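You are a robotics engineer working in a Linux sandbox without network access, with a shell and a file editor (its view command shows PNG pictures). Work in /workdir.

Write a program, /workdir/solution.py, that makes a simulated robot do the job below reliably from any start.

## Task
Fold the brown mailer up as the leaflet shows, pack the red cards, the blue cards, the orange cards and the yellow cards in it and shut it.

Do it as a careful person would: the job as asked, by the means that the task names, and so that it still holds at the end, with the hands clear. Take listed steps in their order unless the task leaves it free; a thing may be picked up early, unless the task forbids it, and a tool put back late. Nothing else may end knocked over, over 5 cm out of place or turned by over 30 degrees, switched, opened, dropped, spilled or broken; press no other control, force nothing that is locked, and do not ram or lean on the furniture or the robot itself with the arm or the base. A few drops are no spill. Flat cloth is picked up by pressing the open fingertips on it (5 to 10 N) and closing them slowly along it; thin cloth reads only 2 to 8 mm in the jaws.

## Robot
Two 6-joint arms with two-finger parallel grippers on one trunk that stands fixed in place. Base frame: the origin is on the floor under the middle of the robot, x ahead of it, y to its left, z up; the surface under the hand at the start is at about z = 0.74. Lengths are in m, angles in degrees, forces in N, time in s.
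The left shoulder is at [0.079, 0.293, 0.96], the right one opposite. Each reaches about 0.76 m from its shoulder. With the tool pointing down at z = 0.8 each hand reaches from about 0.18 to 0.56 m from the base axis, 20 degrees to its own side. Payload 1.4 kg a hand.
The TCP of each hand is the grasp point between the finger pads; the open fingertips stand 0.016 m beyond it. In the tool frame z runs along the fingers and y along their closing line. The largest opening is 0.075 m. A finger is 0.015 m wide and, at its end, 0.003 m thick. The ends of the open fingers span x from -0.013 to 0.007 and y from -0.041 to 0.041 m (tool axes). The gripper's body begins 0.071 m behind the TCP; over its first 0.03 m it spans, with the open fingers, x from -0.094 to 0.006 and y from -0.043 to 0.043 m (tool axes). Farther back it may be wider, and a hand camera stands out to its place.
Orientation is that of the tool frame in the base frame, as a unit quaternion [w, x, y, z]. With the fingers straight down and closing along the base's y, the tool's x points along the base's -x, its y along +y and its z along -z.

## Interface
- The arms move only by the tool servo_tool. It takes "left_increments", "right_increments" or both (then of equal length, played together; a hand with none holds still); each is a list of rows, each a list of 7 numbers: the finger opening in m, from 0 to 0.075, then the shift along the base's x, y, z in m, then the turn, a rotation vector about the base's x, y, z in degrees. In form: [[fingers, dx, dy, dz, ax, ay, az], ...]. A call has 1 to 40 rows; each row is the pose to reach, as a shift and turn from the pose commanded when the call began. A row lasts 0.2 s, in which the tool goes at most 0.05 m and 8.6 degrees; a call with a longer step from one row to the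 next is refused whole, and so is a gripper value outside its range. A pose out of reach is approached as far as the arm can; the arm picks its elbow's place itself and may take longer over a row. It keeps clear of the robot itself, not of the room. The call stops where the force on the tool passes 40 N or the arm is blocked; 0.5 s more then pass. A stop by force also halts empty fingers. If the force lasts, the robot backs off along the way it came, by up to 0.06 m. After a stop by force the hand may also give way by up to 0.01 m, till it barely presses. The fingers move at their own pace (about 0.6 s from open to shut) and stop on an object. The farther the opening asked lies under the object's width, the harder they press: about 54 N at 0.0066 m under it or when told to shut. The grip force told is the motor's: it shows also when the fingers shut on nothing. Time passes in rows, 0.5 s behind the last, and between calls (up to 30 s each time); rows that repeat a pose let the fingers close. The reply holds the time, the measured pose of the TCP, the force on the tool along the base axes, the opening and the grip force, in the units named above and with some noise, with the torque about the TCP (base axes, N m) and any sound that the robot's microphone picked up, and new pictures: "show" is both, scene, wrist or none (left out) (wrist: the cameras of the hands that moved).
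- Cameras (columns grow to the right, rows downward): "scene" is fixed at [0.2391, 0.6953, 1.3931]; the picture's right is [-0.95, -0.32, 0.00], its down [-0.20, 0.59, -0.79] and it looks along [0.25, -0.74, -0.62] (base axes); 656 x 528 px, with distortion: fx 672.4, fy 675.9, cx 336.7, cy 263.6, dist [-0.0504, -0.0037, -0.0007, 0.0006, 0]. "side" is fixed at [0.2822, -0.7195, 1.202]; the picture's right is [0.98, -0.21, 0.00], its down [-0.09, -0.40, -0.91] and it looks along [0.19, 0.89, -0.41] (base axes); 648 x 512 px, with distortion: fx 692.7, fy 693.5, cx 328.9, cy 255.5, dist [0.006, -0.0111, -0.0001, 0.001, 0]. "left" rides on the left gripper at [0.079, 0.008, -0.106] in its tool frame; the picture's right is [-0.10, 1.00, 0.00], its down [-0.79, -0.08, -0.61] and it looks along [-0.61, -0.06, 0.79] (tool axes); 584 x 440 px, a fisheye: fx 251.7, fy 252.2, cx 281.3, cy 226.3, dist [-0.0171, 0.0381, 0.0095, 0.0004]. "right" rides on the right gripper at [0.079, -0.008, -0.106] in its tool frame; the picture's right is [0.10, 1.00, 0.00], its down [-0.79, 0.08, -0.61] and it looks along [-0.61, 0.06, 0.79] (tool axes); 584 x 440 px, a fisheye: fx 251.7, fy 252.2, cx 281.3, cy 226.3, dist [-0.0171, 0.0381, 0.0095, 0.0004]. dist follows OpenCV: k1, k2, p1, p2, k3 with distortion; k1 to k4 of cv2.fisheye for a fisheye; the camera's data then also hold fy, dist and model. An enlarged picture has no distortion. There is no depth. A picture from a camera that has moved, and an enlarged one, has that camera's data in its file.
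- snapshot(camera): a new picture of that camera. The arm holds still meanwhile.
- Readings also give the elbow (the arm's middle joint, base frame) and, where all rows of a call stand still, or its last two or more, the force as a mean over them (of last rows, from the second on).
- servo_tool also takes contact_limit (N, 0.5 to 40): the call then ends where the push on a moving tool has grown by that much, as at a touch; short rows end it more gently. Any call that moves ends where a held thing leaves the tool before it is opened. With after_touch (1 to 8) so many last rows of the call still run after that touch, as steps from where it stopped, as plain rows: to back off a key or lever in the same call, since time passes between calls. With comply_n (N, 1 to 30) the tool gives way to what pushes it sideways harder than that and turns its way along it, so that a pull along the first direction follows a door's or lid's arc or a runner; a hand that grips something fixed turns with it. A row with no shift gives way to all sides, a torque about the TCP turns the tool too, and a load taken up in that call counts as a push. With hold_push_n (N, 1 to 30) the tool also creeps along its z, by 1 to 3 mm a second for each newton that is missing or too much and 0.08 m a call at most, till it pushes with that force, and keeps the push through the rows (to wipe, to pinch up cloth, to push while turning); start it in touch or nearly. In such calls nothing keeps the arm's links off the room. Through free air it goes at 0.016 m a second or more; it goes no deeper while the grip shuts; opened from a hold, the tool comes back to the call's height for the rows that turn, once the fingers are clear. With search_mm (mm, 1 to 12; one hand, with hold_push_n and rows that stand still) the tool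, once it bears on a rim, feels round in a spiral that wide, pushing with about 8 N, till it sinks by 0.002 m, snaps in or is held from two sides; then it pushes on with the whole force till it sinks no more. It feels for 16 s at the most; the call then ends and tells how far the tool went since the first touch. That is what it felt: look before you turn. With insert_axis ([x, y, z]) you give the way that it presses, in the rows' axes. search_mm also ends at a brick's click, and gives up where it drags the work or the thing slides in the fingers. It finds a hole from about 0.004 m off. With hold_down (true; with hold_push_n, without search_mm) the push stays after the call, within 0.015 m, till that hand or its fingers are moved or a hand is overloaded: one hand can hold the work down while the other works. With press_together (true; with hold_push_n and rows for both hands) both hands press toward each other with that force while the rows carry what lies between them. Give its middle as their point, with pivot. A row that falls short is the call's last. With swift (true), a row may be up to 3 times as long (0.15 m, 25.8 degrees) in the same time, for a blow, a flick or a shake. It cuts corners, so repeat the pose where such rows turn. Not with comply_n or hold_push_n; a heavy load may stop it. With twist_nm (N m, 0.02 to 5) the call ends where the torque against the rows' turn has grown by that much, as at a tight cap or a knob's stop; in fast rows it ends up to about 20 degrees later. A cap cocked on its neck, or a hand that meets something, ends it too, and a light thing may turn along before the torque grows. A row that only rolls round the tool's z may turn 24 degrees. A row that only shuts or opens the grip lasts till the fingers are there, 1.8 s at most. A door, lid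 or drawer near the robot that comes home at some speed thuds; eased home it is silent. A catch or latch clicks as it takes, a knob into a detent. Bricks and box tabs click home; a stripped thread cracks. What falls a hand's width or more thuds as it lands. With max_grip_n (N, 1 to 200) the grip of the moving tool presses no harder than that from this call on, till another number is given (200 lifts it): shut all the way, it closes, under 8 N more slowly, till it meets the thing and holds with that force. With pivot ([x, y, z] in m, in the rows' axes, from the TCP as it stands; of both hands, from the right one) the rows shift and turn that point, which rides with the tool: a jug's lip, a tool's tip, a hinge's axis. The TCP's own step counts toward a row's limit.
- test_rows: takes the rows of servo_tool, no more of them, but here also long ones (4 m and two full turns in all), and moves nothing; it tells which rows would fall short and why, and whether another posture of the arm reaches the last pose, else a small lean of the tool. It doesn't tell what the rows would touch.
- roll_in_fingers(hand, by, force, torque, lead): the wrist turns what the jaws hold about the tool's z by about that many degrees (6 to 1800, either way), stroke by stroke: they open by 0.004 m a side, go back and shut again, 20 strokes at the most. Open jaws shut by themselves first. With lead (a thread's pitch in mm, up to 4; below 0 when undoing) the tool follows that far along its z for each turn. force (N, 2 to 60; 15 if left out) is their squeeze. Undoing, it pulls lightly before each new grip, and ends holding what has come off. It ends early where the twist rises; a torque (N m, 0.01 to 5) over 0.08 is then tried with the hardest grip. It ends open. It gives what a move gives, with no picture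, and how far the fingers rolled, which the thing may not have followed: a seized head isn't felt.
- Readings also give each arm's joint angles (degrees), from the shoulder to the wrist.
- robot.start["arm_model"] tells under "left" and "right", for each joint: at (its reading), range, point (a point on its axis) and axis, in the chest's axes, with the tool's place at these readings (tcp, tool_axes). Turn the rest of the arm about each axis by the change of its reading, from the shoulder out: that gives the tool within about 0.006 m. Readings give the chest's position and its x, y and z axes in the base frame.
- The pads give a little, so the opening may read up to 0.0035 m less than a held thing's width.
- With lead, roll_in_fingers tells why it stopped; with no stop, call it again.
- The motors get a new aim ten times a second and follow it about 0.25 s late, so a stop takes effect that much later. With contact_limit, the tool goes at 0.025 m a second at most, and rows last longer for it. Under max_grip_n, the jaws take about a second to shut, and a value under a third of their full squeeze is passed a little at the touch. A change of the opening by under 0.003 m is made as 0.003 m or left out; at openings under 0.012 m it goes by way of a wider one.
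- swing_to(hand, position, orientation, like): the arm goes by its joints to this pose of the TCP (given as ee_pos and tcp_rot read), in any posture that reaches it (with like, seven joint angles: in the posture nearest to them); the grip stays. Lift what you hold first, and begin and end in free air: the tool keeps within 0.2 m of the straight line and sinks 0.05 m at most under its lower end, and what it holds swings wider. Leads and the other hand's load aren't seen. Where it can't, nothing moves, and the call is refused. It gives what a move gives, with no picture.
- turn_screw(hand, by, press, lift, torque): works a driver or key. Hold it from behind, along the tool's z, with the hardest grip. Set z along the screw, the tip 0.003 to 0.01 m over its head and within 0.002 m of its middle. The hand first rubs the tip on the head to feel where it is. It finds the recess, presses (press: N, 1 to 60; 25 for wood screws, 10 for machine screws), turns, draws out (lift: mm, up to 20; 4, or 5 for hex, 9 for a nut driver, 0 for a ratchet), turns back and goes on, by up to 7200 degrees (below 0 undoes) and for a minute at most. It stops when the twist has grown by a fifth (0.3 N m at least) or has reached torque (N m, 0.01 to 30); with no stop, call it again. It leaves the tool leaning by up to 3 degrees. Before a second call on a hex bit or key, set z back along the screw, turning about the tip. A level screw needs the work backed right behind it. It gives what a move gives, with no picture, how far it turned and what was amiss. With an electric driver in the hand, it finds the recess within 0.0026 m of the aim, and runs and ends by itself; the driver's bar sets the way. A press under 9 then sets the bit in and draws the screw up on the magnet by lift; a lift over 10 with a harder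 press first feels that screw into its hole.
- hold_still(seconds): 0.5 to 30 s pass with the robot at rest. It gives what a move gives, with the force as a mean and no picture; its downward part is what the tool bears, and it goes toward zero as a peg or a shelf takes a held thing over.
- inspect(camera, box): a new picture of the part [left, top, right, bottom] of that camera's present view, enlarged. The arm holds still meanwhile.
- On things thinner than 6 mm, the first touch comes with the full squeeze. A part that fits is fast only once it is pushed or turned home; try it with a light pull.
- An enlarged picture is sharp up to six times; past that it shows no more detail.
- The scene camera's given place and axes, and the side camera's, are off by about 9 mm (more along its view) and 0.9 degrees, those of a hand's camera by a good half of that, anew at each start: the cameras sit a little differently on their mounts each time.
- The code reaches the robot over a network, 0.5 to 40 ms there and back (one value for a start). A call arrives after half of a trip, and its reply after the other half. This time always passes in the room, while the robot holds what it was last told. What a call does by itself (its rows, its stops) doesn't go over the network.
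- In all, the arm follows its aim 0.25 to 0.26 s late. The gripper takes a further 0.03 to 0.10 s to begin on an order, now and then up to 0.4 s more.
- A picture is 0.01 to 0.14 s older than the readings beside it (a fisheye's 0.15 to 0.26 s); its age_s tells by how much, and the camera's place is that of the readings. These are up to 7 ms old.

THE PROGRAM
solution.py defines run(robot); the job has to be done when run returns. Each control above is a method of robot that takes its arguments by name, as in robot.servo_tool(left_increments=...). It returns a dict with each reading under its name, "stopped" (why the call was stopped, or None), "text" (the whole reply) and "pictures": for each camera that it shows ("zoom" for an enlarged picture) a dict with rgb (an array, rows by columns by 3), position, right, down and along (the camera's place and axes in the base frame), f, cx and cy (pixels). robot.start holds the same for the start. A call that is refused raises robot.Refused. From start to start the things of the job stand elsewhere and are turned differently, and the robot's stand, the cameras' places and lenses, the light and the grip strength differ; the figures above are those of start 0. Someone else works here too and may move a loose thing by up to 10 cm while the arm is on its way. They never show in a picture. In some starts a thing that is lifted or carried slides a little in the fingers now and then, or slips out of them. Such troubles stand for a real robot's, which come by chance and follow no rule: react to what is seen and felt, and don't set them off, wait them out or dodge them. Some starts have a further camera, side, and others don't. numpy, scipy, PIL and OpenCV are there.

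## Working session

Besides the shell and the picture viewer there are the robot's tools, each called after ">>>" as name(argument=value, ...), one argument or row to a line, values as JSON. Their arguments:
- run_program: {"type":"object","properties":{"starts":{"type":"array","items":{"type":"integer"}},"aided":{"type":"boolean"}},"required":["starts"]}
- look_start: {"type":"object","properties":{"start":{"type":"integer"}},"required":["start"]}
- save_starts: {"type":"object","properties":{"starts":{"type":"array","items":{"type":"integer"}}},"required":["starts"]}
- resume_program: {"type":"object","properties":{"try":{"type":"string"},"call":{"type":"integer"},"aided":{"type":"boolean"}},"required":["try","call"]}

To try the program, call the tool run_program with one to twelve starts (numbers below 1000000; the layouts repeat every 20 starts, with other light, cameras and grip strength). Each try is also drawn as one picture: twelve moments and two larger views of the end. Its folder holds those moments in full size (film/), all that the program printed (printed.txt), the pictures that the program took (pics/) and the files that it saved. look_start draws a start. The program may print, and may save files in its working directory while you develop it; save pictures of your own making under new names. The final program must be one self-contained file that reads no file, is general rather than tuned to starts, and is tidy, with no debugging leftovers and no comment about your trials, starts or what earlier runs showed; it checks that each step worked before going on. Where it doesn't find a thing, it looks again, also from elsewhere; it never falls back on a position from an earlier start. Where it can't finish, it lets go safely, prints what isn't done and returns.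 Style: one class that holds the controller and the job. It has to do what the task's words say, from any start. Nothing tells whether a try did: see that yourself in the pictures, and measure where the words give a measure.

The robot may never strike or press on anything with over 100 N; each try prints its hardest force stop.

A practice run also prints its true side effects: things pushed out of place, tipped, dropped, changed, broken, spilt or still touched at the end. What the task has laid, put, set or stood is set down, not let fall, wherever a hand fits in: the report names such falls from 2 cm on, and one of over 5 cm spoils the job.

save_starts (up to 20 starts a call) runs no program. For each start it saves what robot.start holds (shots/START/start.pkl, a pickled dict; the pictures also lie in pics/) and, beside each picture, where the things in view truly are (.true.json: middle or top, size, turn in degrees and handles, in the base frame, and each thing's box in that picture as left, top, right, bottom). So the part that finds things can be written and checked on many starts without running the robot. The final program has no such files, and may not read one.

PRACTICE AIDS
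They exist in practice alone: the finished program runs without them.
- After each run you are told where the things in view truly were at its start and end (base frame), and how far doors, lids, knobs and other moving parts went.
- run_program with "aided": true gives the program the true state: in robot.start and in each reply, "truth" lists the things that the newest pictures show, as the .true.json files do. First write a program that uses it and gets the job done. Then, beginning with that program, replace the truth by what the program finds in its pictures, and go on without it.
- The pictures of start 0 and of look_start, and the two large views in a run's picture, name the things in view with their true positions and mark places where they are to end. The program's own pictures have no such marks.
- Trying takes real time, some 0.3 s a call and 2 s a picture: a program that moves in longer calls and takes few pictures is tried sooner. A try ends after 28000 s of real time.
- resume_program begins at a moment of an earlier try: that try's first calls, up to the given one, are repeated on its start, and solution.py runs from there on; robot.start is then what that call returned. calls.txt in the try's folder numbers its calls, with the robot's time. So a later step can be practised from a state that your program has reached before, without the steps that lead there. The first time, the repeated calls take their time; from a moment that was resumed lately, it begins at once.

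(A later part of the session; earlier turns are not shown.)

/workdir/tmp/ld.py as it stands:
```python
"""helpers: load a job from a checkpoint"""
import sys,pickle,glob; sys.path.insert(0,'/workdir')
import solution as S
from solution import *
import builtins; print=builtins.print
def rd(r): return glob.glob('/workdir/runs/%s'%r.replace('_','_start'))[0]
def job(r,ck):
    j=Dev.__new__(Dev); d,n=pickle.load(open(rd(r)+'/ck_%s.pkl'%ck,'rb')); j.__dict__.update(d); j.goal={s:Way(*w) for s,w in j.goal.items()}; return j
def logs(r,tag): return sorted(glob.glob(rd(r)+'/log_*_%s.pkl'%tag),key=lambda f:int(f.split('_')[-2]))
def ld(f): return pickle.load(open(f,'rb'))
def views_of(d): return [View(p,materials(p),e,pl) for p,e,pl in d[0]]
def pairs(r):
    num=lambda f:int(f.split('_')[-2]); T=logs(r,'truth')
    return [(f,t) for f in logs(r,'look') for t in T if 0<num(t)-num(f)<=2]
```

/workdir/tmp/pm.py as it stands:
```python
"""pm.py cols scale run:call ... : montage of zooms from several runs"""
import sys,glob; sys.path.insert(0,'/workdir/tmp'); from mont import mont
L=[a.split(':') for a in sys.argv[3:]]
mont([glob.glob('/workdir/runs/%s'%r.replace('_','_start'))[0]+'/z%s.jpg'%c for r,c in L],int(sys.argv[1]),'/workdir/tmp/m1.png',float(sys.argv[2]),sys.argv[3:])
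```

```bash
cd /workdir && sed -n '/checkpoint packed/,$p' runs/097_start39/log.txt | cut -c1-330; echo; sed -n '/checkpoint wing/,$p' runs/097_start37/log.txt | cut -c1-300; echo;  sed -n '/checkpoint wing/,$p' runs/097_start32/log.txt | cut -c1-300 | head -40
```

```text
== checkpoint packed call 755
  B lid -64/0.4(-2,3) -55/0.7(-5,3) -45/0.7(-7,2) -35/0.9(-7,1) -25/1.1(-10,1) -14/1.0(-11,0) -2/0.7(-9,-2) 9/0.6(-6,-2) 17/0.4(-4,-2) 22/0.5(-2,-2) 26/1.1(-2,-2)
#775 t1282 raised: flap 66 lid 26 off [-0.  1.] 0.2 tilt 0
#783 look 0.45 at [396.  35.] -22 err [ 0.6 -1.5] -0.2 lid 5 iL 97(-7) tL 82(+8) {lid}
#792 look 0.40 at [396.  38.] -22 err [0.5 1.1] -0.0 lid 3(+1) {lid}
  B lid 11/0.3(-2,-1) 23/0.4(-2,-1) 36/0.5(-2,-2) 47/0.6(-2,0) 55/0.8(-1,1) 61/0.9(-2,1) 65/0.8(-2,1) 69/1.0(-1,1) 74/1.1(-1,0)
#805 t1313 pressed: lid 72 off [-0.2 -0.8] 0.4 tilt 0
#812 look 0.31 at [396.  37.] -22 err [0.7 0.6] -0.1 flap 47 lid 25(+1) {lid flap}
[ -0.2 -12.1  -5.7] [ 0.4  1.9 -1.3]
#832 t1370 bent in: lid 71 off [46.4  4.5] 29.2 tilt 0
[ -0.4 -10.5  -5.3] [ 0.4  1.7 -0.9]
#842 t1376 at wall: lid 78 off [46.4  4.5] 29.2 tilt 0
[ 0.1 -5.6 -3.8] [ 0.2  0.6 -1.7]
#850 t1382 entered: lid 83 off [46.4  4.5] 29.2 tilt 0
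[ -8.6 -13.9 -15.5] [-0.  -0.1 -0.7]
#853 t1383 let go:  off [46.6  4.6] 29.3 tilt 0
[ -9.1 -18.1 -16.4] [ 0.8  0.4 -1.9]
#856 t1385 press 5: flap 72 off [46.6  4.6] 29.3 tilt 0
[-12.2 -39.1 -36.8] [ 0.4 -0.  -0.1]
#859 t1386 press 9: lid 79 off [46.6  4.6] 29.3 tilt 0
[-17.3 -59.1 -51.3] [ 0.4 -0.1 -1.3]
#862 t1388 press 14:  off [46.6  4.6] 29.3 tilt 0
#866 t1424 shut: lid 24 off [46.6  5.1] 29.5 tilt 0
#875 look 0.37 at [442.  26.] 8 err [0.7 1.5] -0.1 flap 72(+14) lid 24 {lid}
#884 look 0.30 at [444.  27.] 7 err [3.2 2. ] -0.8 flap 72(+11) lid 24(-0) {lid}
[-2.7 -2.3 -2.4] [ 3.6  0.5 -1.4]
#894 t1484 bent in: flap 112 lid 60 off [-3.3 -2.2] 0.6 tilt 0
[ 3.2 -2.7  0.7] [ 3.7  0.7 -1.3]
#898 t1486 at wall: flap 119 lid 68 off [-3.3 -2.2] 0.6 tilt 0
NOTE 904 ['stopped in row 1 (right hand): the held thing left the tool; the commanded pose is now the measured one']
NOTE 905 ['stopped in row 3 (left hand): the force on the tool passed its limit at 143 N (the readings are from after the stop); the commanded pose is now the measured one']
STOPPED stopped in row 3 (left hand): the force on the tool passed its limit at 143 N (the readings are from after the stop); the commanded pose is now the measured one
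opening 0.0
#913 look 0.45 at [445.  26.] 7 err [-0.5 -0.2] -0.2 wL 94(+30) flap 104 wR 93(+24) lid 72 {lid flap wL wR}
settle 5.2 0.8
#922 look 0.41 at [446.  27.] 7 err [0.3 0.7] -0.2 wL 94(+30) lid 72(+4) {lid}
[-0.4  0.  -0.8] [-0.2 -0.1  1.1]
#931 t1522 bent in: lid 75 off [-0.5 -0.7] 0.1 tilt 0
[ 1.   0.5 -0.5] [-0.3 -0.3 -0.2]
#936 t1525 at wall: flap 97 lid 80 off [-0.5 -0.7] 0.1 tilt 0
[1.2 1.5 1.9] [ 0.1 -0.   0.3]
#942 t1528 entered: flap 95 lid 84 off [-0.5 -0.7] 0.1 tilt 0
[-5.4 -4.2 -9.6] [-1.1 -0.4 -1.5]
#945 t1530 let go:  off [-0.5 -0.7] 0.1 tilt 0
[-3.1 -5.4 -4.1] [ 0.1  0.7 -4.7]
#948 t1531 press 5: flap 88 lid 91 off [-0.5 -0.7] 0.1 tilt 0
[-3.3 -6.3 -5.3] [ 0.   0.7 -8.7]
#951 t1533 press 9:  off [-0.5 -0.7] 0.1 tilt 0
[-3.8 -7.2 -6.7] [ -0.1   0.7 -13.7]
#954 t1534 press 14:  off [-0.5 -0.7] 0.1 tilt 0
#958 t1571 shut:  off [-0.3 -0.6] 0.2 tilt 0
#967 look 0.38 at [444.  25.] 7 err [-1.6 -1.5] -0.6 lid 92 {lid}
== checkpoint end call 967
END call 967 t 1608

== checkpoint wing call 131
#137 t212 lifted: wL 89 off [-1.3 -0.9] 0.1 tilt 3
#140 t213 under:  off [-1.3 -0.9] 0.1 tilt 3
#143 t215 freed:  off [-0.2 -1.9] 0.0 tilt 1
#149 t222 held: flap 17 off [ 0.1 -1.9] 0.1 tilt 0
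NOTE 160 ['stopped in row 2 (left hand): the force on the tool passed its limit at 40 N (the readings are from after the stop); the commanded pose is now the measured one']
STOPPED stopped in row 2 (left hand): the force on the tool passed its limit at 40 N (the readings are from after the stop); the commanded pose is now the measured one
opening 0.0
#168 look 0.78 at [289.  91.] 1 err [-0.1 -0.1] 0.0 wL 92 flap 52 {flap wL}
#178 look 0.80 at [299.  89.] 3 err [ 0.1 -0.1] -0.0  {}
#188 look 0.80 at [300.  90.] 3 err [ 0.1 -0.1] 0.0  {}
#198 look 0.81 at [300.  90.] 3 err [-0.2 -0.1] 0.0  {}
#208 look 0.80 at [300.  90.] 3 err [-0.4  0.1] 0.1  {}
#218 look 0.80 at [301.  90.] 3 err [ 0.1 -0.4] -0.0  {}
SETBACK 218 j.crease_lid() the mailer does not slide into reach
END call 218 t 304

== checkpoint wing call 127
#133 t210 lifted: wL 89 off [0.4 1.4] -0.2 tilt 3
#136 t212 under:  off [0.4 1.4] -0.2 tilt 3
#139 t214 freed:  off [1.4 1.4] -0.4 tilt 2
#145 t220 held: flap 19 off [2.8 1. ] -0.1 tilt 0
  B flap 23/0.4(2,-2) 30/1.2(-1,-1) 33/2.8(-4,-1) 36/4.8(-6,-0) 40/6.8(-7,-0) 46/8.7(-10,-1) 54/10.2(-13,-1) 64/12.2(-17,-1) 77/14.1(-22,-3)
#158 t229 pressed: flap 52 lid 0 off [-1.6  7.5] -2.8 tilt 0
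#168 look 0.86 at [313.  74.] -2 err [-0.1 -1. ] 0.4 flap 27 {flap}
#174 t284 held: flap 28 off [0.1 1.1] -0.5 tilt 0
  B flap 31/1.0(-6,-3) 37/1.8(-6,-3) 43/2.7(-8,-3) 50/3.8(-10,-3) 58/5.0(-11,-3) 65/6.6(-14,-3) 74/8.7(-17,-3) 83/11.0(-18,-4) 93/13.1(-21,-6) 104/15.0(-23,-9)
#188 t294 pressed: flap 57 off [-5.5 13.6] -4.9 tilt 0
NOTE 190 ['stopped in row 2 (right hand): the held thing left the tool; the commanded pose is now the measured one']
FORCE 191 [33.  4.] ['attempt', 'crease_flap', 'set_crease']
#199 look 0.85 at [303.  91.] -7 err [-0.3 -0.7] 0.4 flap 31 {flap}
#209 look 0.87 at [307.  81.] -4 err [-0.3 -1.3] 0.4  {}
press 26.1
FORCE 213 [33.  2.] ['crease_flap', 'hold_down', 'press']
#215 t364 held: wL 89 off [1.9 1.1] 0.2 tilt 0
FORCE 216 [32.  4.] ['set_crease', 'bend', 'bend']
  B flap 39/0.3(-8,-3) 46/0.8(-10,-4) 53/1.8(-11,-4) 60/2.9(-12,-4) 68/4.3(-14,-4) 75/6.1(-15,-8) 82/7.8(-15,-8) 88/10.0(-17,-9) 94/12.2(-18,-8) 99/14.5(-17,-7)
FORCE 227 [32. 10.] ['attempt', 'crease_flap', 'set_crease']
#229 t375 pressed: flap 71 off [1.1 2. ] -0.2 tilt 0
#239 look 0.86 at [310.  81.] -4 err [-0.6 -0.8] 0.4 flap 39 {flap}
#249 look 0.87 at [310.  78.] -4 err [-0.5 -1.2] 0.5  {}
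press 26.6
#255 t442 held: flap 36 off [2.5 0.3] 0.2 tilt 0
FORCE 262 [32.  5.] ['set_crease', 'bend', 'bend']
FORCE 265 [32.  8.] ['set_crease', 'bend', 'bend']
  B flap 42/0.0(-6,-15) 44/0.0(-6,-15) 45/0.0(-7,-15) 45/0.1(-7,-15) 47/0.0(-7,-15) 48/0.1(-8,-15) 49/0.2(-7,-15) 50/0.5(-8,-15) 51/0.7(-7,-15) 53/0.8(-7,-14) 55/1.1(-8,-14) 58/1.4(-7,-13) 91/0.0(-9,8) 113/0.0(-1,1) 131/0.0(3,2)
#274 t456 pressed: flap 32 off [2.6 0.1] 0.4 tilt 0
#284 look 0.86 at [314.  76.] -3 err [-0.3 -1.2] 0.5 flap 30 {flap}
SETBACK 284 j.crease_lid() a crease does not stay folded
END call 284 t 498
```

```bash
cd /workdir && for k in 31 34 38 39 40 41 43 44 45 47; do echo $k $(grep -m1 gauge runs/097_start$k/log.txt); grep -A1 "B flap" runs/097_start$k/log.txt | cut -c1-260; done; python3 tmp/pm.py 4 0.6 097_32:144 097_32:145 097_32:157 097_32:158 097_32:228 097_32:229 097_32:273 097_32:274; sed -n '904,906p' runs/097_start39/calls.txt | cut -c1-600
```

```text
31 gauge [-9.4 8.6 0. ] 0.9 near [302. 80.]
  B flap 23/0.4(0,-2) 28/1.3(-1,-3) 31/2.8(-3,-3) 34/4.6(-5,-3) 38/6.2(-6,-3) 42/8.2(-7,-2) 51/9.5(-7,-2) 64/9.7(-8,-2) 88/8.5(-11,-3) 110/8.1(-17,-5)
#187 t252 pressed: flap 116 off [0.6 0. ] 0.5 tilt 0
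34 gauge [-16.9 0.8 0. ] 0.2 near [275. 0.]
  B flap 22/0.8(1,-1) 27/2.0(-0,-1) 30/3.8(-2,-2) 34/5.7(-3,-1) 40/7.4(-4,-1) 48/8.9(-5,-1) 61/9.3(-6,-1) 84/8.4(-9,-2) 108/7.7(-15,-4)
#184 t267 pressed: flap 114 off [-0.9  0.6] 0.3 tilt 0
38 gauge [-15.2 -4.1 0. ] -1.6 near [275. -52.]
  B flap 25/0.2(-1,-1) 31/1.2(-3,-2) 35/3.0(-5,-2) 38/5.4(-7,-1) 42/7.9(-7,-0) 50/9.9(-6,0) 64/10.6(-7,0) 89/9.5(-11,-1) 112/8.9(-14,-1)
#199 t289 pressed: flap 120 off [0.8 0.4] 0.6 tilt 0
39 gauge [-3.9 -4.3 0. ] -0.4 near [275. 36.]
  B flap 23/0.9(4,-1) 27/2.4(2,-1) 31/4.4(1,-1) 34/6.5(-2,-1) 40/8.4(-2,-0) 52/9.2(-2,0) 71/8.9(-6,-1) 95/8.5(-14,-2) 113/8.4(-14,-2)
#202 t278 pressed: flap 120 off [ 2.7 -1.4] 0.6 tilt 0
40 gauge [0. 0.9 0. ] 0.5 near [275. 44.]
  B flap 23/0.9(3,-1) 27/2.4(1,-1) 30/4.4(-1,-1) 34/6.4(-2,-1) 40/8.2(-2,-1) 48/9.6(-3,-0) 66/9.3(-5,-0) 91/8.4(-12,-2) 111/8.2(-15,-3)
#263 t348 pressed: flap 120 off [ 2.7 -1.2] 0.3 tilt 0
41 gauge [-8. -1.5 0. ] -0.1 near [275. -8.]
  B flap 23/0.4(1,-2) 29/1.5(-0,-2) 31/3.1(-2,-2) 34/5.1(-3,-2) 38/7.1(-4,-1) 44/9.0(-4,-1) 56/9.6(-5,-1) 74/9.5(-9,-1) 98/9.1(-16,-3) 116/9.6(-16,-4)
#200 t279 pressed: flap 122 off [ 2.3 -2.5] 0.3 tilt 0
43 gauge [-13.9 3.5 0. ] 0.8 near [275. -52.]
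  B flap 23/0.8(2,-2) 28/2.1(0,-3) 30/4.1(-2,-3) 33/6.2(-2,-2) 39/8.2(-2,-2) 48/9.5(-2,-2) 64/9.4(-3,-2) 87/8.6(-9,-3) 108/8.3(-15,-4)
#187 t260 pressed: flap 114 off [1.2 0.4] 0.1 tilt 0
44 gauge [-5.1 9.8 0. ] 2.0 near [275. 8.]
  B flap 21/0.9(5,-4) 25/2.3(3,-4) 27/4.2(2,-4) 30/6.1(2,-3) 35/7.9(2,-3) 44/8.8(2,-3) 57/8.9(1,-3) 72/8.6(-2,-4) 92/7.9(-6,-6) 110/7.3(-11,-7)
#213 t292 pressed: flap 115 off [ 0.9 -0.5] 0.4 tilt 0
45 gauge [-7.4 -1.5 0. ] -0.5 near [275. -12.]
  B flap 24/0.6(2,-2) 29/1.9(0,-2) 31/3.9(-1,-2) 34/6.1(-2,-2) 39/8.2(-3,-1) 48/9.5(-3,-1) 64/9.6(-5,-1) 85/9.1(-10,-3) 107/8.8(-16,-3)
#195 t266 pressed: flap 118 off [ 2.4 -1.5] 0.9 tilt 0
47 gauge [ 0.9 -6.4 0. ] -2.0 near [275. -24.]
  B flap 22/0.9(1,-2) 27/2.2(-0,-2) 30/4.1(-2,-2) 32/6.2(-3,-2) 37/8.3(-3,-1) 44/10.1(-3,-0) 59/10.2(-5,-0) 82/9.4(-11,-1) 107/8.6(-14,-1)
#192 t265 pressed: flap 118 off [ 3.  -1.5] 1.0 tilt 0
904 1490.4 s servo_tool
905 1491.7 s servo_tool
906 1493.0 s servo_tool
```

View /workdir/tmp/m1.png

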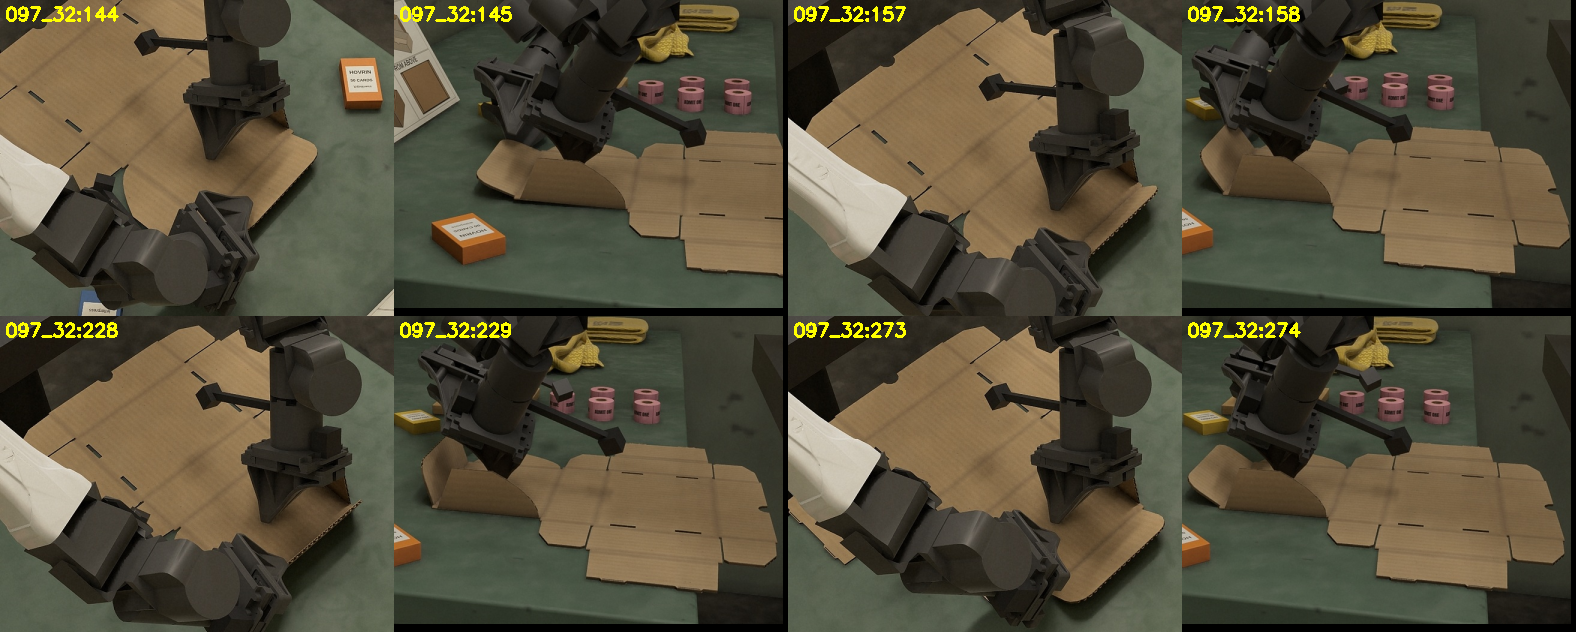

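```bash
cd /workdir && sed -n '/checkpoint lid/,$p' runs/097_start31/log.txt | cut -c1-330 | head -30; for k in 34 38 39 40 41 43 44 45 47; do echo $k;  grep -A1 "B front" runs/097_start$k/log.txt | cut -c1-330; done
```

```text
== checkpoint lid call 245
#255 look 0.85 at [350.  80.] -2 err [-0.2  0. ] -0.0  {}
wing grip 2.3
#263 t412 z: back 138 beL -6 beR -6 lid -125 off [-0.6  0.7] 0.6 tilt 0
#277 look 0.71 at [382.  80.] -0 err [ 0.8 -0.9] -0.1 back 73 lid -68 beL -1(-17) beR -1(-1) {back lid beL beR}
settle 2.1 0.2
pinch 65.4 61.9 30.1
#291 look 0.72 at [382.  80.] -0 err [ 0.4 -0.6] -0.1 beL -1(-8) front 16 {front}
  B front 12/1.4(-2,-1) 14/3.0(-2,-1) 15/4.7(-1,-1) 17/6.5(0,-1) 18/8.5(1,-2) 19/10.6(2,-2) 21/12.8(3,-2) 23/15.1(4,-2)
#308 t500 pressed: front 16 off [-0.6  0.6] -0.0 tilt 0
#318 look 0.72 at [382.  81.] 0 err [-0.1 -0.5] 0.2 front 17 feR 0(-1) feL 0(-1) {front feR feL}
  B front 12/1.7(-3,-1) 13/3.3(-2,-0) 13/5.1(-2,-1) 16/7.0(-1,-1) 17/9.0(0,-1) 19/11.2(1,-1) 21/13.4(3,-1) 22/15.7(3,-1)
#335 t560 pressed:  off [-0.1  0.4] -0.2 tilt 0
#345 look 0.72 at [383.  82.] 0 err [-0.2  0. ] -0.0 front 17 feR 0(-1) feL 0(-0) {front feR feL}
  B front 12/1.7(-3,-1) 12/3.4(-3,-1) 12/5.2(-2,-1) 15/6.9(-1,-1) 15/9.0(-0,-2) 18/11.1(1,-2) 19/13.4(2,-2) 20/15.8(2,-2)
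#362 t620 pressed:  off [ 0.4 -0. ] 0.0 tilt 0
#372 look 0.73 at [384.  82.] 1 err [-0.5 -0.2] 0.0 front 17 feR 0(-1) feL 0(-0) {front feR feL}
  B front 12/1.8(-4,-1) 12/3.7(-3,-1) 12/5.5(-3,-1) 13/7.4(-2,-1) 15/9.4(-1,-1) 16/11.6(-0,-2) 17/14.0(1,-2)
#388 t680 pressed:  off [0.2 0.2] -0.0 tilt 0
#398 look 0.72 at [384.  83.] 1 err [-0.4 -0. ] -0.1 front 17 feR 0(-1) feL 0(-0) {front feR feL}
SETBACK 398 j.crease_walls() a crease does not stay folded
END call 398 t 721
34
  B front 23/0.9(-1,2) 25/2.6(-2,2) 29/4.3(-1,2) 34/6.2(-1,1) 48/8.1(-1,2) 94/7.8(-4,2) 121/4.2(-12,-1) 131/6.6(-11,3) 136/9.6(-10,2) 140/11.0(-10,2) 143/13.6(-9,2) 146/15.3(-8,2)
#299 t509 pressed: feL -34 feR -34 front 148 off [-0.  -0.1] 0.1 tilt 0
38
  B front 12/1.3(-9,-0) 12/2.6(-8,-1) 12/4.0(-7,-1) 12/5.4(-6,-1) 35/6.2(3,1) 47/8.4(-0,1) 97/6.7(-0,4) 113/5.0(-5,4) 125/4.4(-3,5) 131/6.2(-2,5) 135/9.0(-2,5) 137/12.1(-1,4) 140/14.1(-1,4)
#320 t533 pressed: feL -17 feR -17 front 143 off [1.  0.8] -0.1 tilt 0
39
  B front 22/0.8(-2,2) 22/2.6(-2,2) 26/4.3(-2,1) 31/6.1(-1,1) 50/7.4(0,4) 89/5.1(-1,5) 103/4.0(-2,4) 113/4.3(-1,4) 123/4.5(-0,4) 131/4.2(0,4) 134/6.6(1,4) 136/9.1(1,4) 138/11.5(1,3) 141/12.7(1,3) 143/14.7(2,3)
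#322 t522 pressed: back 72 feL -20 feR -20 front 144 off [-0.1  0.7] 0.2 tilt 0
40
  B front 27/0.6(-1,4) 29/2.4(-2,4) 33/4.2(-2,4) 41/6.0(-2,4) 53/7.1(-4,4) 92/6.3(-6,4) 113/3.6(-7,3) 125/4.2(-6,3) 132/5.9(-6,3) 136/8.7(-6,3) 138/11.6(-5,2) 142/13.1(-5,2) 145/15.6(-5,1)
#395 t613 pressed: feL -28 feR -28 front 147 off [ 0.4 -0.5] 0.1 tilt 0
41
  B front 12/1.2(-8,0) 12/2.4(-7,1) 32/2.8(1,3) 38/4.5(-1,3) 45/6.6(-2,2) 70/7.1(-3,3) 97/5.4(-5,3) 112/4.4(-4,3) 124/4.4(-4,3) 132/6.0(-3,3) 136/8.5(-2,3) 138/11.7(-2,3) 141/13.8(-1,2) 144/16.9(-1,2)
#329 t531 pressed: feL -24 feR -24 front 145 off [0.4 0.5] -0.0 tilt 0
43
  B front 12/0.9(-7,-1) 22/1.5(-2,1) 24/3.3(-2,0) 30/5.2(-2,-0) 35/7.5(-2,-1) 44/10.3(-2,-1) 116/9.1(-0,1) 145/0.9(-19,-14) 150/1.8(-1,-2)
#299 t499 pressed: front 50 off [0.4 0.5] 0.2 tilt 0
--
  B front 61/0.5(4,1) 67/1.5(0,-2) 78/2.4(0,-2) 87/3.7(1,-2) 99/4.2(1,-2) 111/5.3(1,-2) 124/5.8(2,-3) 133/9.6(3,-3) 139/15.0(4,-3)
#327 t560 pressed: feL -10 feR -10 front 140 off [0.5 0.1] 0.2 tilt 0
44
  B front 12/0.6(-11,-0) 12/1.4(-11,-0) 26/1.4(-2,2) 26/3.4(-3,2) 26/5.4(-2,2) 31/7.4(-2,2) 37/9.5(-2,2) 46/12.0(-3,3) 183/2.5(-7,12)
#325 t528 pressed: front 52 wL 90 off [-0.4  0.4] 0.2 tilt 0
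--
  B front 59/0.1(3,2) 63/0.8(1,1) 70/1.3(0,0) 78/2.1(1,0) 86/2.9(2,0) 94/4.3(1,0) 105/4.6(1,0) 115/5.4(1,0) 127/5.1(2,-0) 134/9.2(3,-0) 139/12.6(3,-1) 143/16.6(4,-2)
#366 t604 pressed: feL -21 feR -21 front 144 off [0.1 0. ] 0.2 tilt 0
45
  B front 22/0.6(-2,1) 23/2.4(-3,1) 25/4.3(-2,1) 29/6.2(-2,0) 58/7.1(3,6) 94/5.5(-4,4) 109/5.5(-6,4) 122/4.7(-5,4) 131/5.7(-1,3) 134/9.5(-0,2) 138/12.3(0,2) 140/15.5(1,1)
#310 t505 pressed: back 72 feL -17 feR -17 front 142 off [0.7 0.3] 0.1 tilt 0
47
  B front 12/1.3(-6,-0) 27/2.0(0,2) 33/3.7(-1,2) 39/5.7(-1,2) 47/8.1(-2,1) 98/7.2(-2,3) 121/4.1(-10,0) 131/5.8(-9,2) 136/9.1(-8,2) 139/12.2(-8,2) 142/15.8(-7,1)
#305 t503 pressed: feL -23 feR -23 front 144 off [0.3 0.1] -0.0 tilt 0
```

```bash
cd /workdir && python3 tmp/pm.py 3 0.8 097_31:307 097_31:308 097_31:388 097_43:299 097_44:325 097_45:310; ls runs/097_start31/*.jpg | tr '\n' ' ' | sed 's/runs.097_start31.//g'
```

```text
z101.jpg z102.jpg z116.jpg z117.jpg z144.jpg z145.jpg z154.jpg z155.jpg z160.jpg z161.jpg z163.jpg z164.jpg z166.jpg z167.jpg z172.jpg z173.jpg z186.jpg z187.jpg z196.jpg z197.jpg z212.jpg z213.jpg z234.jpg z235.jpg z244.jpg z245.jpg z254.jpg z255.jpg z262.jpg z263.jpg z276.jpg z277.jpg z290.jpg z291.jpg z307.jpg z308.jpg z317.jpg z318.jpg z334.jpg z335.jpg z344.jpg z345.jpg z361.jpg z362.jpg z371.jpg z372.jpg z387.jpg z388.jpg z397.jpg z398.jpg z55.jpg z56.jpg z61.jpg z62.jpg z81.jpg z82.jpg z91.jpg z92.jpg 
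```

View /workdir/tmp/m1.png

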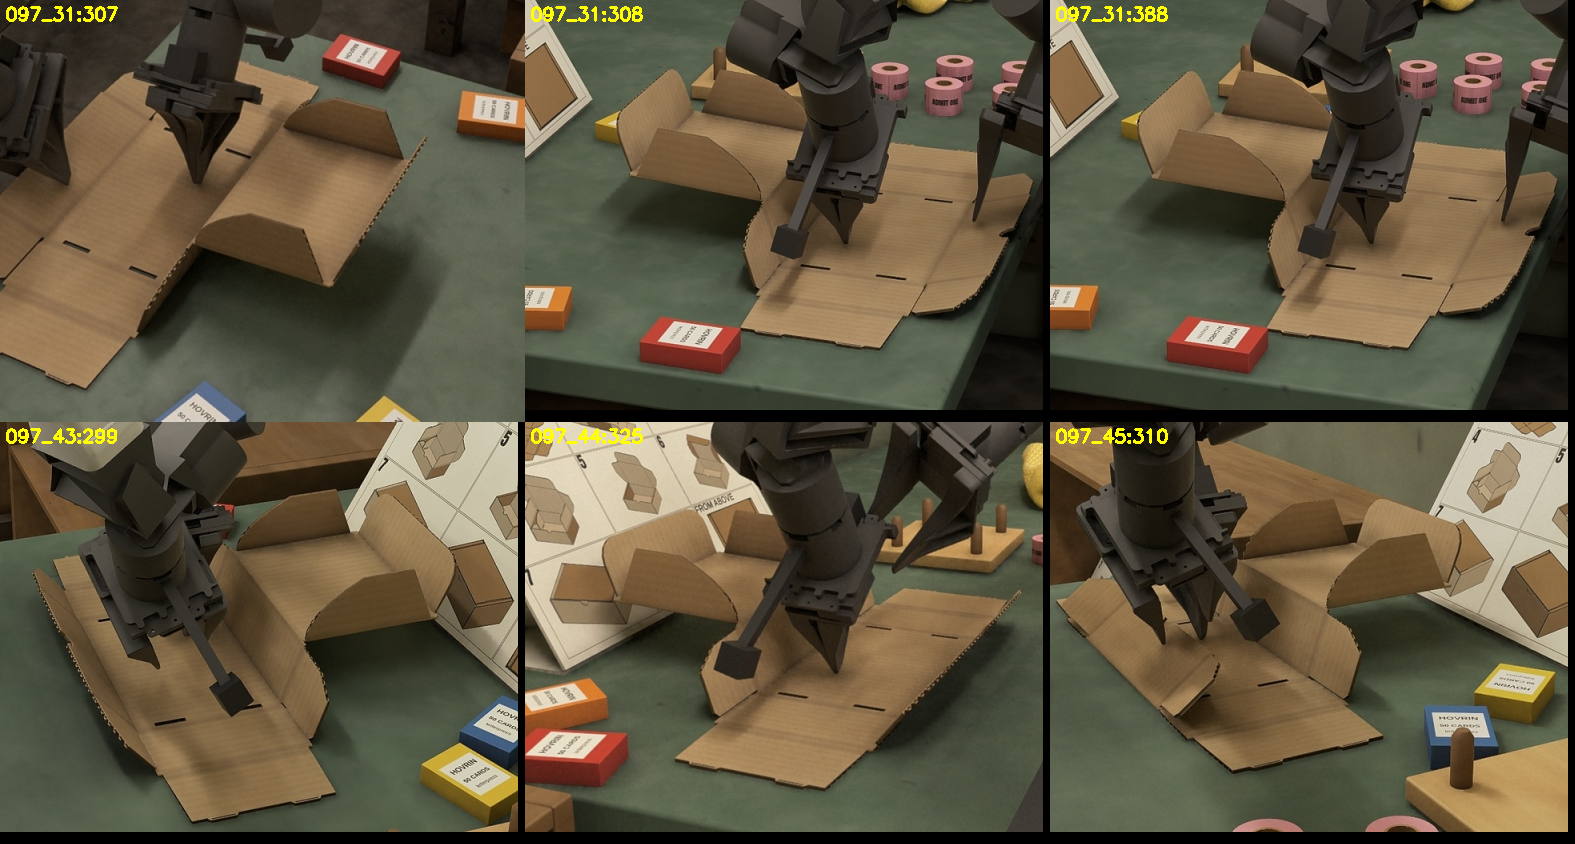

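```bash
cd /workdir && grep -B4 -A6 -m1 "B front" runs/097_start44/log.txt | cut -c1-300;  python3 tmp/sm.py 097 34 38 40 41 43 44 45 47| cut -c1-1100
```

```text
#291 look 0.73 at [384.   5.] 1 err [ 1.2 -0.3] -0.1 back 73 lid -69 beL -1(-1) beR -1(-0) {back lid beL beR}
settle 4.7 1.4
pinch 64.2 60.3 32.0
#307 look 0.71 at [382.   5.] 1 err [0.6 0. ] -0.1 front 15 {front}
  B front 12/0.6(-11,-0) 12/1.4(-11,-0) 26/1.4(-2,2) 26/3.4(-3,2) 26/5.4(-2,2) 31/7.4(-2,2) 37/9.5(-2,2) 46/12.0(-3,3) 183/2.5(-7,12)
#325 t528 pressed: front 52 wL 90 off [-0.4  0.4] 0.2 tilt 0
#335 look 0.70 at [381.   5.] 1 err [ 0.1 -0.1] -0.2 front 47 feR 1(+0) feL 1(-0) {front feR feL}
#345 look 0.68 at [401.   9.] 0 err [-0.3  0.1] -0.1  {}
  B front 59/0.1(3,2) 63/0.8(1,1) 70/1.3(0,0) 78/2.1(1,0) 86/2.9(2,0) 94/4.3(1,0) 105/4.6(1,0) 115/5.4(1,0) 127/5.1(2,-0) 134/9.2(3,-0) 139/12.6(3,-1) 143/16.6(4,-2)
#366 t604 pressed: feL -21 feR -21 front 144 off [0.1 0. ] 0.2 tilt 0
#376 look 0.70 at [401.   9.] 0 err [-0.2 -0.2] -0.2 front 90 feR -9(-1) feL -9(+6) {front feR feL}
34: <still 99.2> <calibration [12, 12] 5.6> . |cal=62| shift:r Pr settle(2.3,6.1) ... |arr=103| wL12 wL97 |wing=153| flap63 wR11 wR92 |lid=240| back72 front12 front87 iL14 iR14 |walls=335| feL88 beL90 feR92 beR92 |ears=471| front89 lid-74 |side1=530| lid-73 |side2=577| Pr(MOVED 6 0) settle(9.1,8.7) . Pb op17.6 . drag:b STOP#618(right 40 N ) op0.0 lid-73 drag:b <WARN moved blue [ 432. -207.] [ 588. -193.] #633> . drag:b <WARN moved blue [ 436. -187.] [ 377. -203.] #655> . Pb . Po . drag:y STOP#704(right 40 N ) op0.0 lid-73 drag:y <WARN moved yellow [ 455. -218.] [ 662. -241.] #719> . drag:y . Py . |packed=767| lid4 lid2 lid31 lid91 |end=872| {lid x8}
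38: <still 80.3> <calibration [12, 12] 6.2> . |cal=62| drag:o . shift:o Po . shift:r Pr .. |arr=123| wL11 wL97 |wing=168| flap68 wR11 wR95 |lid=261| back73 front15 front88 iL0 iL13 iR14 |walls=374| feL87 beL88 feR91 beR90 |ears=496| front86 lid-74 |side1=557| lid-73 |side2=602| drag:r <WARN moved red [433. 126.] [560. 104.] #609> . drag:r <WARN moved red [433. 128.] [560. 104.] #618> . drag:r <WARN moved red [432. 128.] [561. 103.] #627> . drag:r <WARN moved red [434. 129.] [561. 103.] #649> .. <SETBACK 709 j.pack_all() the red cards are not in the mailer> {drag:r x9} {<WARNmovedred[][]#> x9}
40: <still 70.9> <calibration [12, 12] 6.1> . |cal=62| shift:o Po . drag:y . shift:y Py settle(5.6,9.7) . shift:b Pb . shift:r Pr .. |arr=173| wL11 wL98 |wing=232| flap69 wR0 wR11 wR93 |lid=336| back73 front16 front88 iL13 iR13 |walls=431| feL90 beL90 feR89 beR91 |ears=566| front88 lid-74 |side1=625| lid-73 |side2=668| Pr . Pb . Po . Py . |packed=758| lid4 lid3 lid24 lid89 |end=865|
41: <still 64.5> <calibration [12, 11] 5.3> . |cal=62| shift:r Pr . shift:b Pb .. |arr=121| wL12 wL99 |wing=168| flap71 wR11 wR94 |lid=268| back73 front16 front93 iL14 iR15 |walls=368| feL86 feL92 beL90 feR92 beR92 |ears=534| front87 lid-75 |side1=598| lid-74 |side2=637| Pr settle(37.8,34.0) .. Pb . Po settle(5.4,6.7) . Py . |packed=741| lid5 lid4 lid26 lid86 lid84 lid85 lid84 lid85 lid84 lid85 lid84 lid85 <SETBACK 1058 j.close_box() the lid does not stay shut> {lid x14}
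43: <still 87.3> <calibration [12, 12] 5.6> . |cal=62| shift:r Pr . shift:b Pb .. |arr=110| wL10 wL100 |wing=156| flap64 wR8 wR91 |lid=244| back73 front12 front47 front81 iL13 iR14 |walls=365| feL87 beL90 feR90 beR92 |ears=490| settle(3.7,4.8) front84 lid-74 |side1=550| lid-73 |side2=597| Pr . Pb . drag:o . Po . Py . |packed=694| lid4 lid3 lid27 lid91 |end=798|
44: <still 68.1> <calibration [11, 12] 7.2> . |cal=62| shift:y Py . shift:r Pr(MOVED 8 1) op0.3 <WARN moved red [384. 216.] [420. 226.] #99> . shift:r Pr .. |arr=131| wL11 wL98 |wing=181| flap65 wR11 wR96 |lid=269| back73 front15 front47 . front90 iL13 iR15 |walls=407| feL90 beL91 feR90 beR90 |ears=532| front86 lid-73 |side1=592| lid-73 |side2=641| Pr . Pb . drag:o . Po . Py . |packed=745| lid5 lid3 lid32 lid91 |end=859|
45: <still 48.5> <calibration [12, 11] 5.5> . |cal=62| shift:b Pb . shift:r Pr .. |arr=112| wL10 wL94 |wing=164| flap68 wR11 wR94 |lid=253| back74 front11 front87 iL13 iR13 |walls=347| feL88 beL91 feR93 beR93 |ears=491| <WARN moved red [493. 233.] [510. 232.] #505> front85 <WARN moved red [510. 232.] [493. 234.] #551> lid-74 |side1=553| lid-74 |side2=603| Pr . Pb . Po . Py . |packed=696| lid4 lid2 lid34 lid91 |end=799|
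47: <still 72.9> <calibration [12, 12] 8.0> . |cal=62| shift:r Pr . shift:y Py .. |arr=114| wL12 wL97 |wing=161| flap67 wR11 wR95 |lid=249| back73 front12 front92 iL13 iR12 |walls=344| feL86 beL88 feR89 beR91 |ears=469| front87 lid-74 |side1=530| lid-74 |side2=578| Pr settle(2.5,5.0) . Pb . Po . Py . |packed=671| lid4 lid3 lid24 lid90 |end=779|
```

```bash
cd /workdir && grep -h "43 N" runs/097_start44/log.txt runs/097_start44/calls.txt | cut -c1-400; grep NOTE runs/097_start44/log.txt | cut -c1-200; for k in 34 38 39 40 43 44; do echo $k; grep -h -A3 "^drag" runs/097_start$k/log.txt | grep -v "look\|^--\|^pick\|^open\|^shift\|^settle" | cut -c1-170 | head -14; done; sed -n '/checkpoint side2/,/checkpoint packed/p' runs/097_start41/log.txt | cut -c1-200
```

```text
NOTE 573 ['stopped in row 6 (left hand): the held thing left the tool; the commanded pose is now the measured one']
NOTE 581 ['heard: click, click']
NOTE 622 ['stopped in row 6 (right hand): the held thing left the tool; the commanded pose is now the measured one']
NOTE 630 ['heard: click, click']
34
drag blue [ 586.5 -192.9] [ 432.  -205.4] (0, 25, 0)
NOTE 618 ['stopped in row 14 (right hand): the force on the tool passed its limit at 40 N (the readings are from after the stop); the commanded pose is now the measured o
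STOPPED stopped in row 14 (right hand): the force on the tool passed its limit at 40 N (the readings are from after the stop); the commanded pose is now the measured one
drag blue [ 586.7 -192.5] [ 432.4 -207.1] (0, 25, 0)
WARN moved blue [ 432. -207.] [ 588. -193.] #633
inside ('red', [37.0, 25.0], -2)
drag blue [ 591.1 -190. ] [ 436.1 -186.8] (0, 25, 0)
WARN moved blue [ 436. -187.] [ 377. -203.] #655
drag yellow [ 657.3 -239. ] [ 454.  -212.9] (0, 25, 0)
NOTE 704 ['stopped in row 8 (right hand): the force on the tool passed its limit at 40 N (the readings are from after the stop); the commanded pose is now the measured on
STOPPED stopped in row 8 (right hand): the force on the tool passed its limit at 40 N (the readings are from after the stop); the commanded pose is now the measured one
drag yellow [ 658.8 -240.2] [ 455. -218.] (0, 25, 0)
WARN moved yellow [ 455. -218.] [ 662. -241.] #719
drag yellow [ 662.2 -240.8] [ 458.  -222.8] (0, 42, 0)
38
drag orange [646.1  -8.3] [583.2 105.5] (-35, 20, 90)
drag red [561.4 103.8] [433.4 126.4] (20, 52, 0)
WARN moved red [433. 126.] [560. 104.] #609
drag red [560.4 103.9] [432.6 127.9] (20, 52, 0)
WARN moved red [433. 128.] [560. 104.] #618
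drag red [559.7 104.1] [431.8 127.8] (20, 52, 0)
WARN moved red [432. 128.] [561. 103.] #627
inside
drag red [561.2 103.5] [433.8 129.2] (20, 52, 0)
WARN moved red [434. 129.] [561. 103.] #649
drag red [560.7 103.4] [433.1 128.2] (20, 52, 0)
WARN moved red [433. 128.] [559. 104.] #658
drag red [559.5 104. ] [431.9 128.9] (20, 52, 0)
WARN moved red [432. 129.] [560. 104.] #667
39
drag red [557.3 191.5] [435.3 236.4] (20, 52, 0)
WARN moved red [435. 236.] [558. 191.] #604
drag red [557.7 191.4] [435.8 236.6] (20, 52, 0)
WARN moved red [436. 237.] [558. 192.] #613
drag red [558. 192.] [435.8 236.5] (20, 52, 0)
WARN moved red [436. 236.] [557. 191.] #622
inside
drag orange [700.9 218.5] [496.2 230.1] (0, 42, 0)
40
drag yellow [603.  -81.6] [ 551.7 -101.4] (0, 25, 0)
43
drag orange [560.2 113.9] [433.5 143. ] (0, 25, 0)
44
drag orange [564.9 192.4] [435.  198.1] (0, 25, 0)
== checkpoint side2 call 637
pick red 1 28 [-3.8  0.6]
opening 44.7
opening 44.7
settle 37.8 34.0
inside ('red', [40.0, 44.0], 10)
#660 look 0.60 at [405. -20.] 13 err [0.8 0.1] 0.2  {}
#670 look 0.54 at [394.  -8.] -0 err [-0.5 -1.3] 0.0  {}
pick blue -1 22 [0.2 0.8]
opening 44.7
opening 44.7
settle 3.2 1.7
inside ('red', [41.0, 51.0], 0) ('blue', [35.0, -36.0], 0)
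#694 look 0.55 at [394.  -8.] 0 err [-0.3 -0.8] -0.2  {}
pick orange 1 22 [ 0.7 -0.3]
settle 5.4 6.7
opening 44.7
opening 44.7
settle 6.5 2.0
inside ('red', [41.0, 50.0], -1) ('blue', [35.0, -38.0], 0) ('orange', [-27.0, 42.0], 0)
#717 look 0.57 at [395.  -8.] -0 err [-0.3 -1.1] 0.0  {}
pick yellow -1 22 [-0.1  0.2]
settle 4.4 1.4
opening 44.7
opening 44.7
settle 2.5 1.7
inside ('red', [41.0, 50.0], 0) ('blue', [35.0, -37.0], 0) ('orange', [-27.0, 42.0], 0) ('yellow', [-28.0, -39.0], -1)
#741 look 0.56 at [395.  -8.] 0 err [-0.5 -0.8] -0.1  {}
== checkpoint packed call 741
```

```bash
cd /workdir && grep -h FORCE runs/097_start44/log.txt | head; cat tmp/pb.py; sed -n '/checkpoint side2/,/#633/p' runs/097_start34/log.txt | cut -c1-200; ls runs/097_start34/pics | wc -l; grep -c . runs/097_start34/calls.txt; sed -n '596,612p' runs/097_start34/calls.txt | tr '\n' ';'
```

```text
"""pb.py 'stmt' runs...: pack fits in pick views against the truth"""
import sys,re,json; sys.path.insert(0,'/workdir/tmp')
from ld import *
def pic(f):
    p=json.load(open(f)); p['rgb']=cv2.imread(f[:-4]+'png')[...,::-1]; return p
def view_of(j,s,p):
    T=camera_pose(p)@inv(j.mount[s]); q=j.joints(s); T0=j.chain(s,q)[0]
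    for t in np.linspace(0,1,8): q,ok=j.solve(s,blend(T0,T,t),q)
    return View(p,S.materials(p),j.eye(s,q),None)
def picks(r):
    j=job(r,'cal'); calls=[l.split()[-1] for l in open(rd(r)+'/calls.txt')]; seen=set()
    N=[i+1 for i in range(63,len(calls)-1) if calls[i]=='snapshot' and calls[i-1]!='snapshot' and calls[i+1]!='snapshot']
    N=[n for n in N if not glob.glob(rd(r)+'/log_%03d_inside.pkl'%n)]; P=re.findall(r'^pick (\w+) (-?1)',open(rd(r)+'/log.txt').read(),re.M)
    if len(N)!=len(P): print(r,'mismatch',len(N),len(P)); return
    F=sorted((f for f in glob.glob(rd(r)+'/pics/*.json') if 'true' not in f and '/000_' not in f),key=lambda f:int(f.split('/')[-1].split('_')[0])); K=[i+1 for i,c in enumerate(calls) if c in('snapshot','inspect')]; F=dict(zip(K,F))
    for n,(c,s) in zip(N,P):
        t=[f for f in logs(r,'truth') if int(f.split('_')[-2])<n][-1]; *_,packs,gauge=ld(t); k=packs[c]; f=[F[n]]*(HAND[int(s)] in F.get(n,''))
        if not k or not f or (c,*k['centre']) in seen: continue
        seen.add((c,*k['centre'])); yield j,n,c,view_of(j,int(s),pic(f[0])),gauge@pose(turn(W,k['yaw']+90),1000*np.array(k['centre']))
def err(T,true):
    D=inv(true)@T; return np.array([*D[:2,3],(np.degrees(np.arctan2(D[1,0],D[0,0]))+90)%180-90])
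def tile(v,c,Ts,size=330):
    u=pixels(v,Ts[0][:3,3]); h=1.5*np.abs(pixels(v,pack_corners(Ts[0]))-u).max(); k=size/2/h; M=np.array([[k,0,size/2-k*u[0]],[0,k,size/2-k*u[1]]])
    m=v.maps; o=np.zeros_like(v.picture['rgb']); o[m['card']>0]=(60,90,120); o[m['table']>0]=(0,160,0); o[m['paper']>0]=255; o[m[c]>0]=(255,0,255); out=[]
    for im in (v.picture['rgb'][...,::-1],o):
        im=cv2.warpAffine(np.ascontiguousarray(im),M,(size,size))
        for T,col in zip(Ts,((0,255,255),(0,0,255))): cv2.polylines(im,[np.int32(cv2.convexHull(np.float32(pixels(v,pack_corners(T))@M[:,:2]+M[:,2])))],True,col,1)
        out.append(im)
    return np.vstack(out)
if __name__=='__main__':
    exec(sys.argv[1]); R=[]
    for r in sys.argv[2:]:
        for j,n,c,v,true in picks(r):
            T=S.find_pack([v],c,j.table&(j.ground==0)&covered([true],40)); e=err(T,true) if T is not None else np.full(3,99.)
            R.append((np.linalg.norm(e*[1,1,.6]),r,n,c,e,tile(v,c,[true]+[T]*(T is not None),260)))
    R.sort(key=lambda x:-x[0]); print(len(R),'median',np.median([x[0] for x in R]).round(1)); [print(*x[1:5]) for x in R[:6]]
    cv2.imwrite('/workdir/tmp/m1.png',np.hstack([x[5] for x in R[:5]]))
== checkpoint side2 call 577
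pick red 1 22 [ 6.8 -0.6]
settle 9.1 8.7
opening 44.5
opening 44.5
settle 4.8 0.7
inside ('red', [36.0, 24.0], -2)
#599 look 0.60 at [392.  -4.] 1 err [-1.1  0.5] -0.3  {}
pick blue -1 22 [2.4 0.9]
settle 6.7 3.7
settle 3.7 2.3
settle 2.3 3.6
opening 17.6
#616 look 0.59 at [393.  -5.] 1 err [-0.6  0.1] -0.4  {}
drag blue [ 586.5 -192.9] [ 432.  -205.4] (0, 25, 0)
NOTE 618 ['stopped in row 14 (right hand): the force on the tool passed its limit at 40 N (the readings are from after the stop); the commanded pose is now the measured one']
STOPPED stopped in row 14 (right hand): the force on the tool passed its limit at 40 N (the readings are from after the stop); the commanded pose is now the measured one
opening 0.0
#626 look 0.58 at [393.  -5.] 1 err [-0.4  0.1] -0.5 wL 91 flap 69 wR 94 lid -73 {lid flap wL wR}
drag blue [ 586.7 -192.5] [ 432.4 -207.1] (0, 25, 0)
WARN moved blue [ 432. -207.] [ 588. -193.] #633
616
872
596 1046.0 s snapshot;597 1046.0 s snapshot;598 1046.7 s inspect;599 1046.7 s inspect;600 1047.9 s servo_tool;601 1051.0 s servo_tool;602 1051.1 s snapshot;603 1052.5 s servo_tool;604 1053.4 s servo_tool;605 1054.4 s servo_tool;606 1055.3 s servo_tool;607 1056.5 s servo_tool;608 1061.2 s servo_tool;609 1062.8 s servo_tool;610 1064.3 s servo_tool;611 1067.5 s servo_tool;612 1067.5 s snapshot;
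```

```bash
cd /workdir && time python3 tmp/pb.py 0 097_34 097_38 097_39 097_40 097_41 097_43 097_44 097_45 097_47; cp tmp/m1.png tmp/m2.png;  python3 tmp/pm.py 4 0.6 097_34:598 097_34:599 097_34:615 097_34:616 097_34:625 097_34:626 097_39:831 097_39:832; for k in 34 38 39 40 41 43 44 45 47; do echo $k $(grep -h "^pick\|^settle\|^opening" runs/097_start$k/log.txt | sed -n '/pick/,/opening/p' | sed 's/opening 44..//; s/settle/s/; s/\[.*//' ); done
```

```text
097_34 mismatch 14 6
097_38 mismatch 10 2
097_39 mismatch 11 7
39 median 1.2
097_44 87 red [-3.9  7.4  0.3]
097_40 65 orange [ 2.6 -1.9 -1.1]
097_45 85 red [-3.  -1.1  0.3]
097_40 717 orange [ 2.8 -0.1 -0.5]
097_44 724 yellow [1.7 2.  0.2]
097_47 650 yellow [-0.9  2.5  0.2]
34 pick red 1 30 s 2.1 1.0 pick red 1 22 s 9.1 8.7 pick blue -1 22 s 6.7 3.7 s 3.7 2.3 s 2.3 3.6 opening 17.6 pick blue -1 22 s 5.1 0.5 pick orange 1 22 pick yellow -1 22 s 7.2 0.8
38 pick orange 1 37 pick red 1 22 s 6.3 3.9 s 3.9 2.1 s 2.1 1.8
39 pick red 1 22 pick blue -1 10 s 2.7 3.4 pick red 1 22 pick blue -1 10 pick blue -1 22 pick orange 1 22 s 2.1 1.8 pick yellow -1 22 s 2.9 4.9
40 pick orange 1 22 pick yellow -1 22 s 5.6 9.7 pick blue -1 22 s 2.1 1.9 pick red 1 22 s 2.1 0.4 pick red 1 22 s 2.7 1.9 pick blue -1 22 pick orange 1 22 pick yellow -1 22
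41 pick red 1 30 pick blue -1 22 pick red 1 28 pick blue -1 22 pick orange 1 22 s 5.4 6.7 pick yellow -1 22 s 4.4 1.4
43 pick red 1 22 pick blue -1 22 s 2.0 2.6 pick red 1 22 pick blue -1 22 pick orange 1 22 pick yellow -1 22 s 2.1 1.2
44 pick yellow -1 22 s 3.0 1.8 pick red 1 22 opening 0.3 pick red 1 22 s 2.2 1.5 pick red 1 22 s 2.8 1.8 pick blue -1 22 pick orange 1 22 s 2.2 1.1 pick yellow -1 22 s 4.3 4.3
45 pick blue -1 22 pick red 1 22 pick red 1 22 pick blue -1 22 pick orange 1 22 s 4.3 3.2 pick yellow -1 22
47 pick red 1 22 pick yellow -1 22 pick red 1 22 s 2.5 5.0 pick blue -1 22 pick orange 1 22 s 3.1 0.9 pick yellow -1 22 s 4.2 1.0
real	0m3.766s
user	0m3.023s
sys	0m0.211s
```

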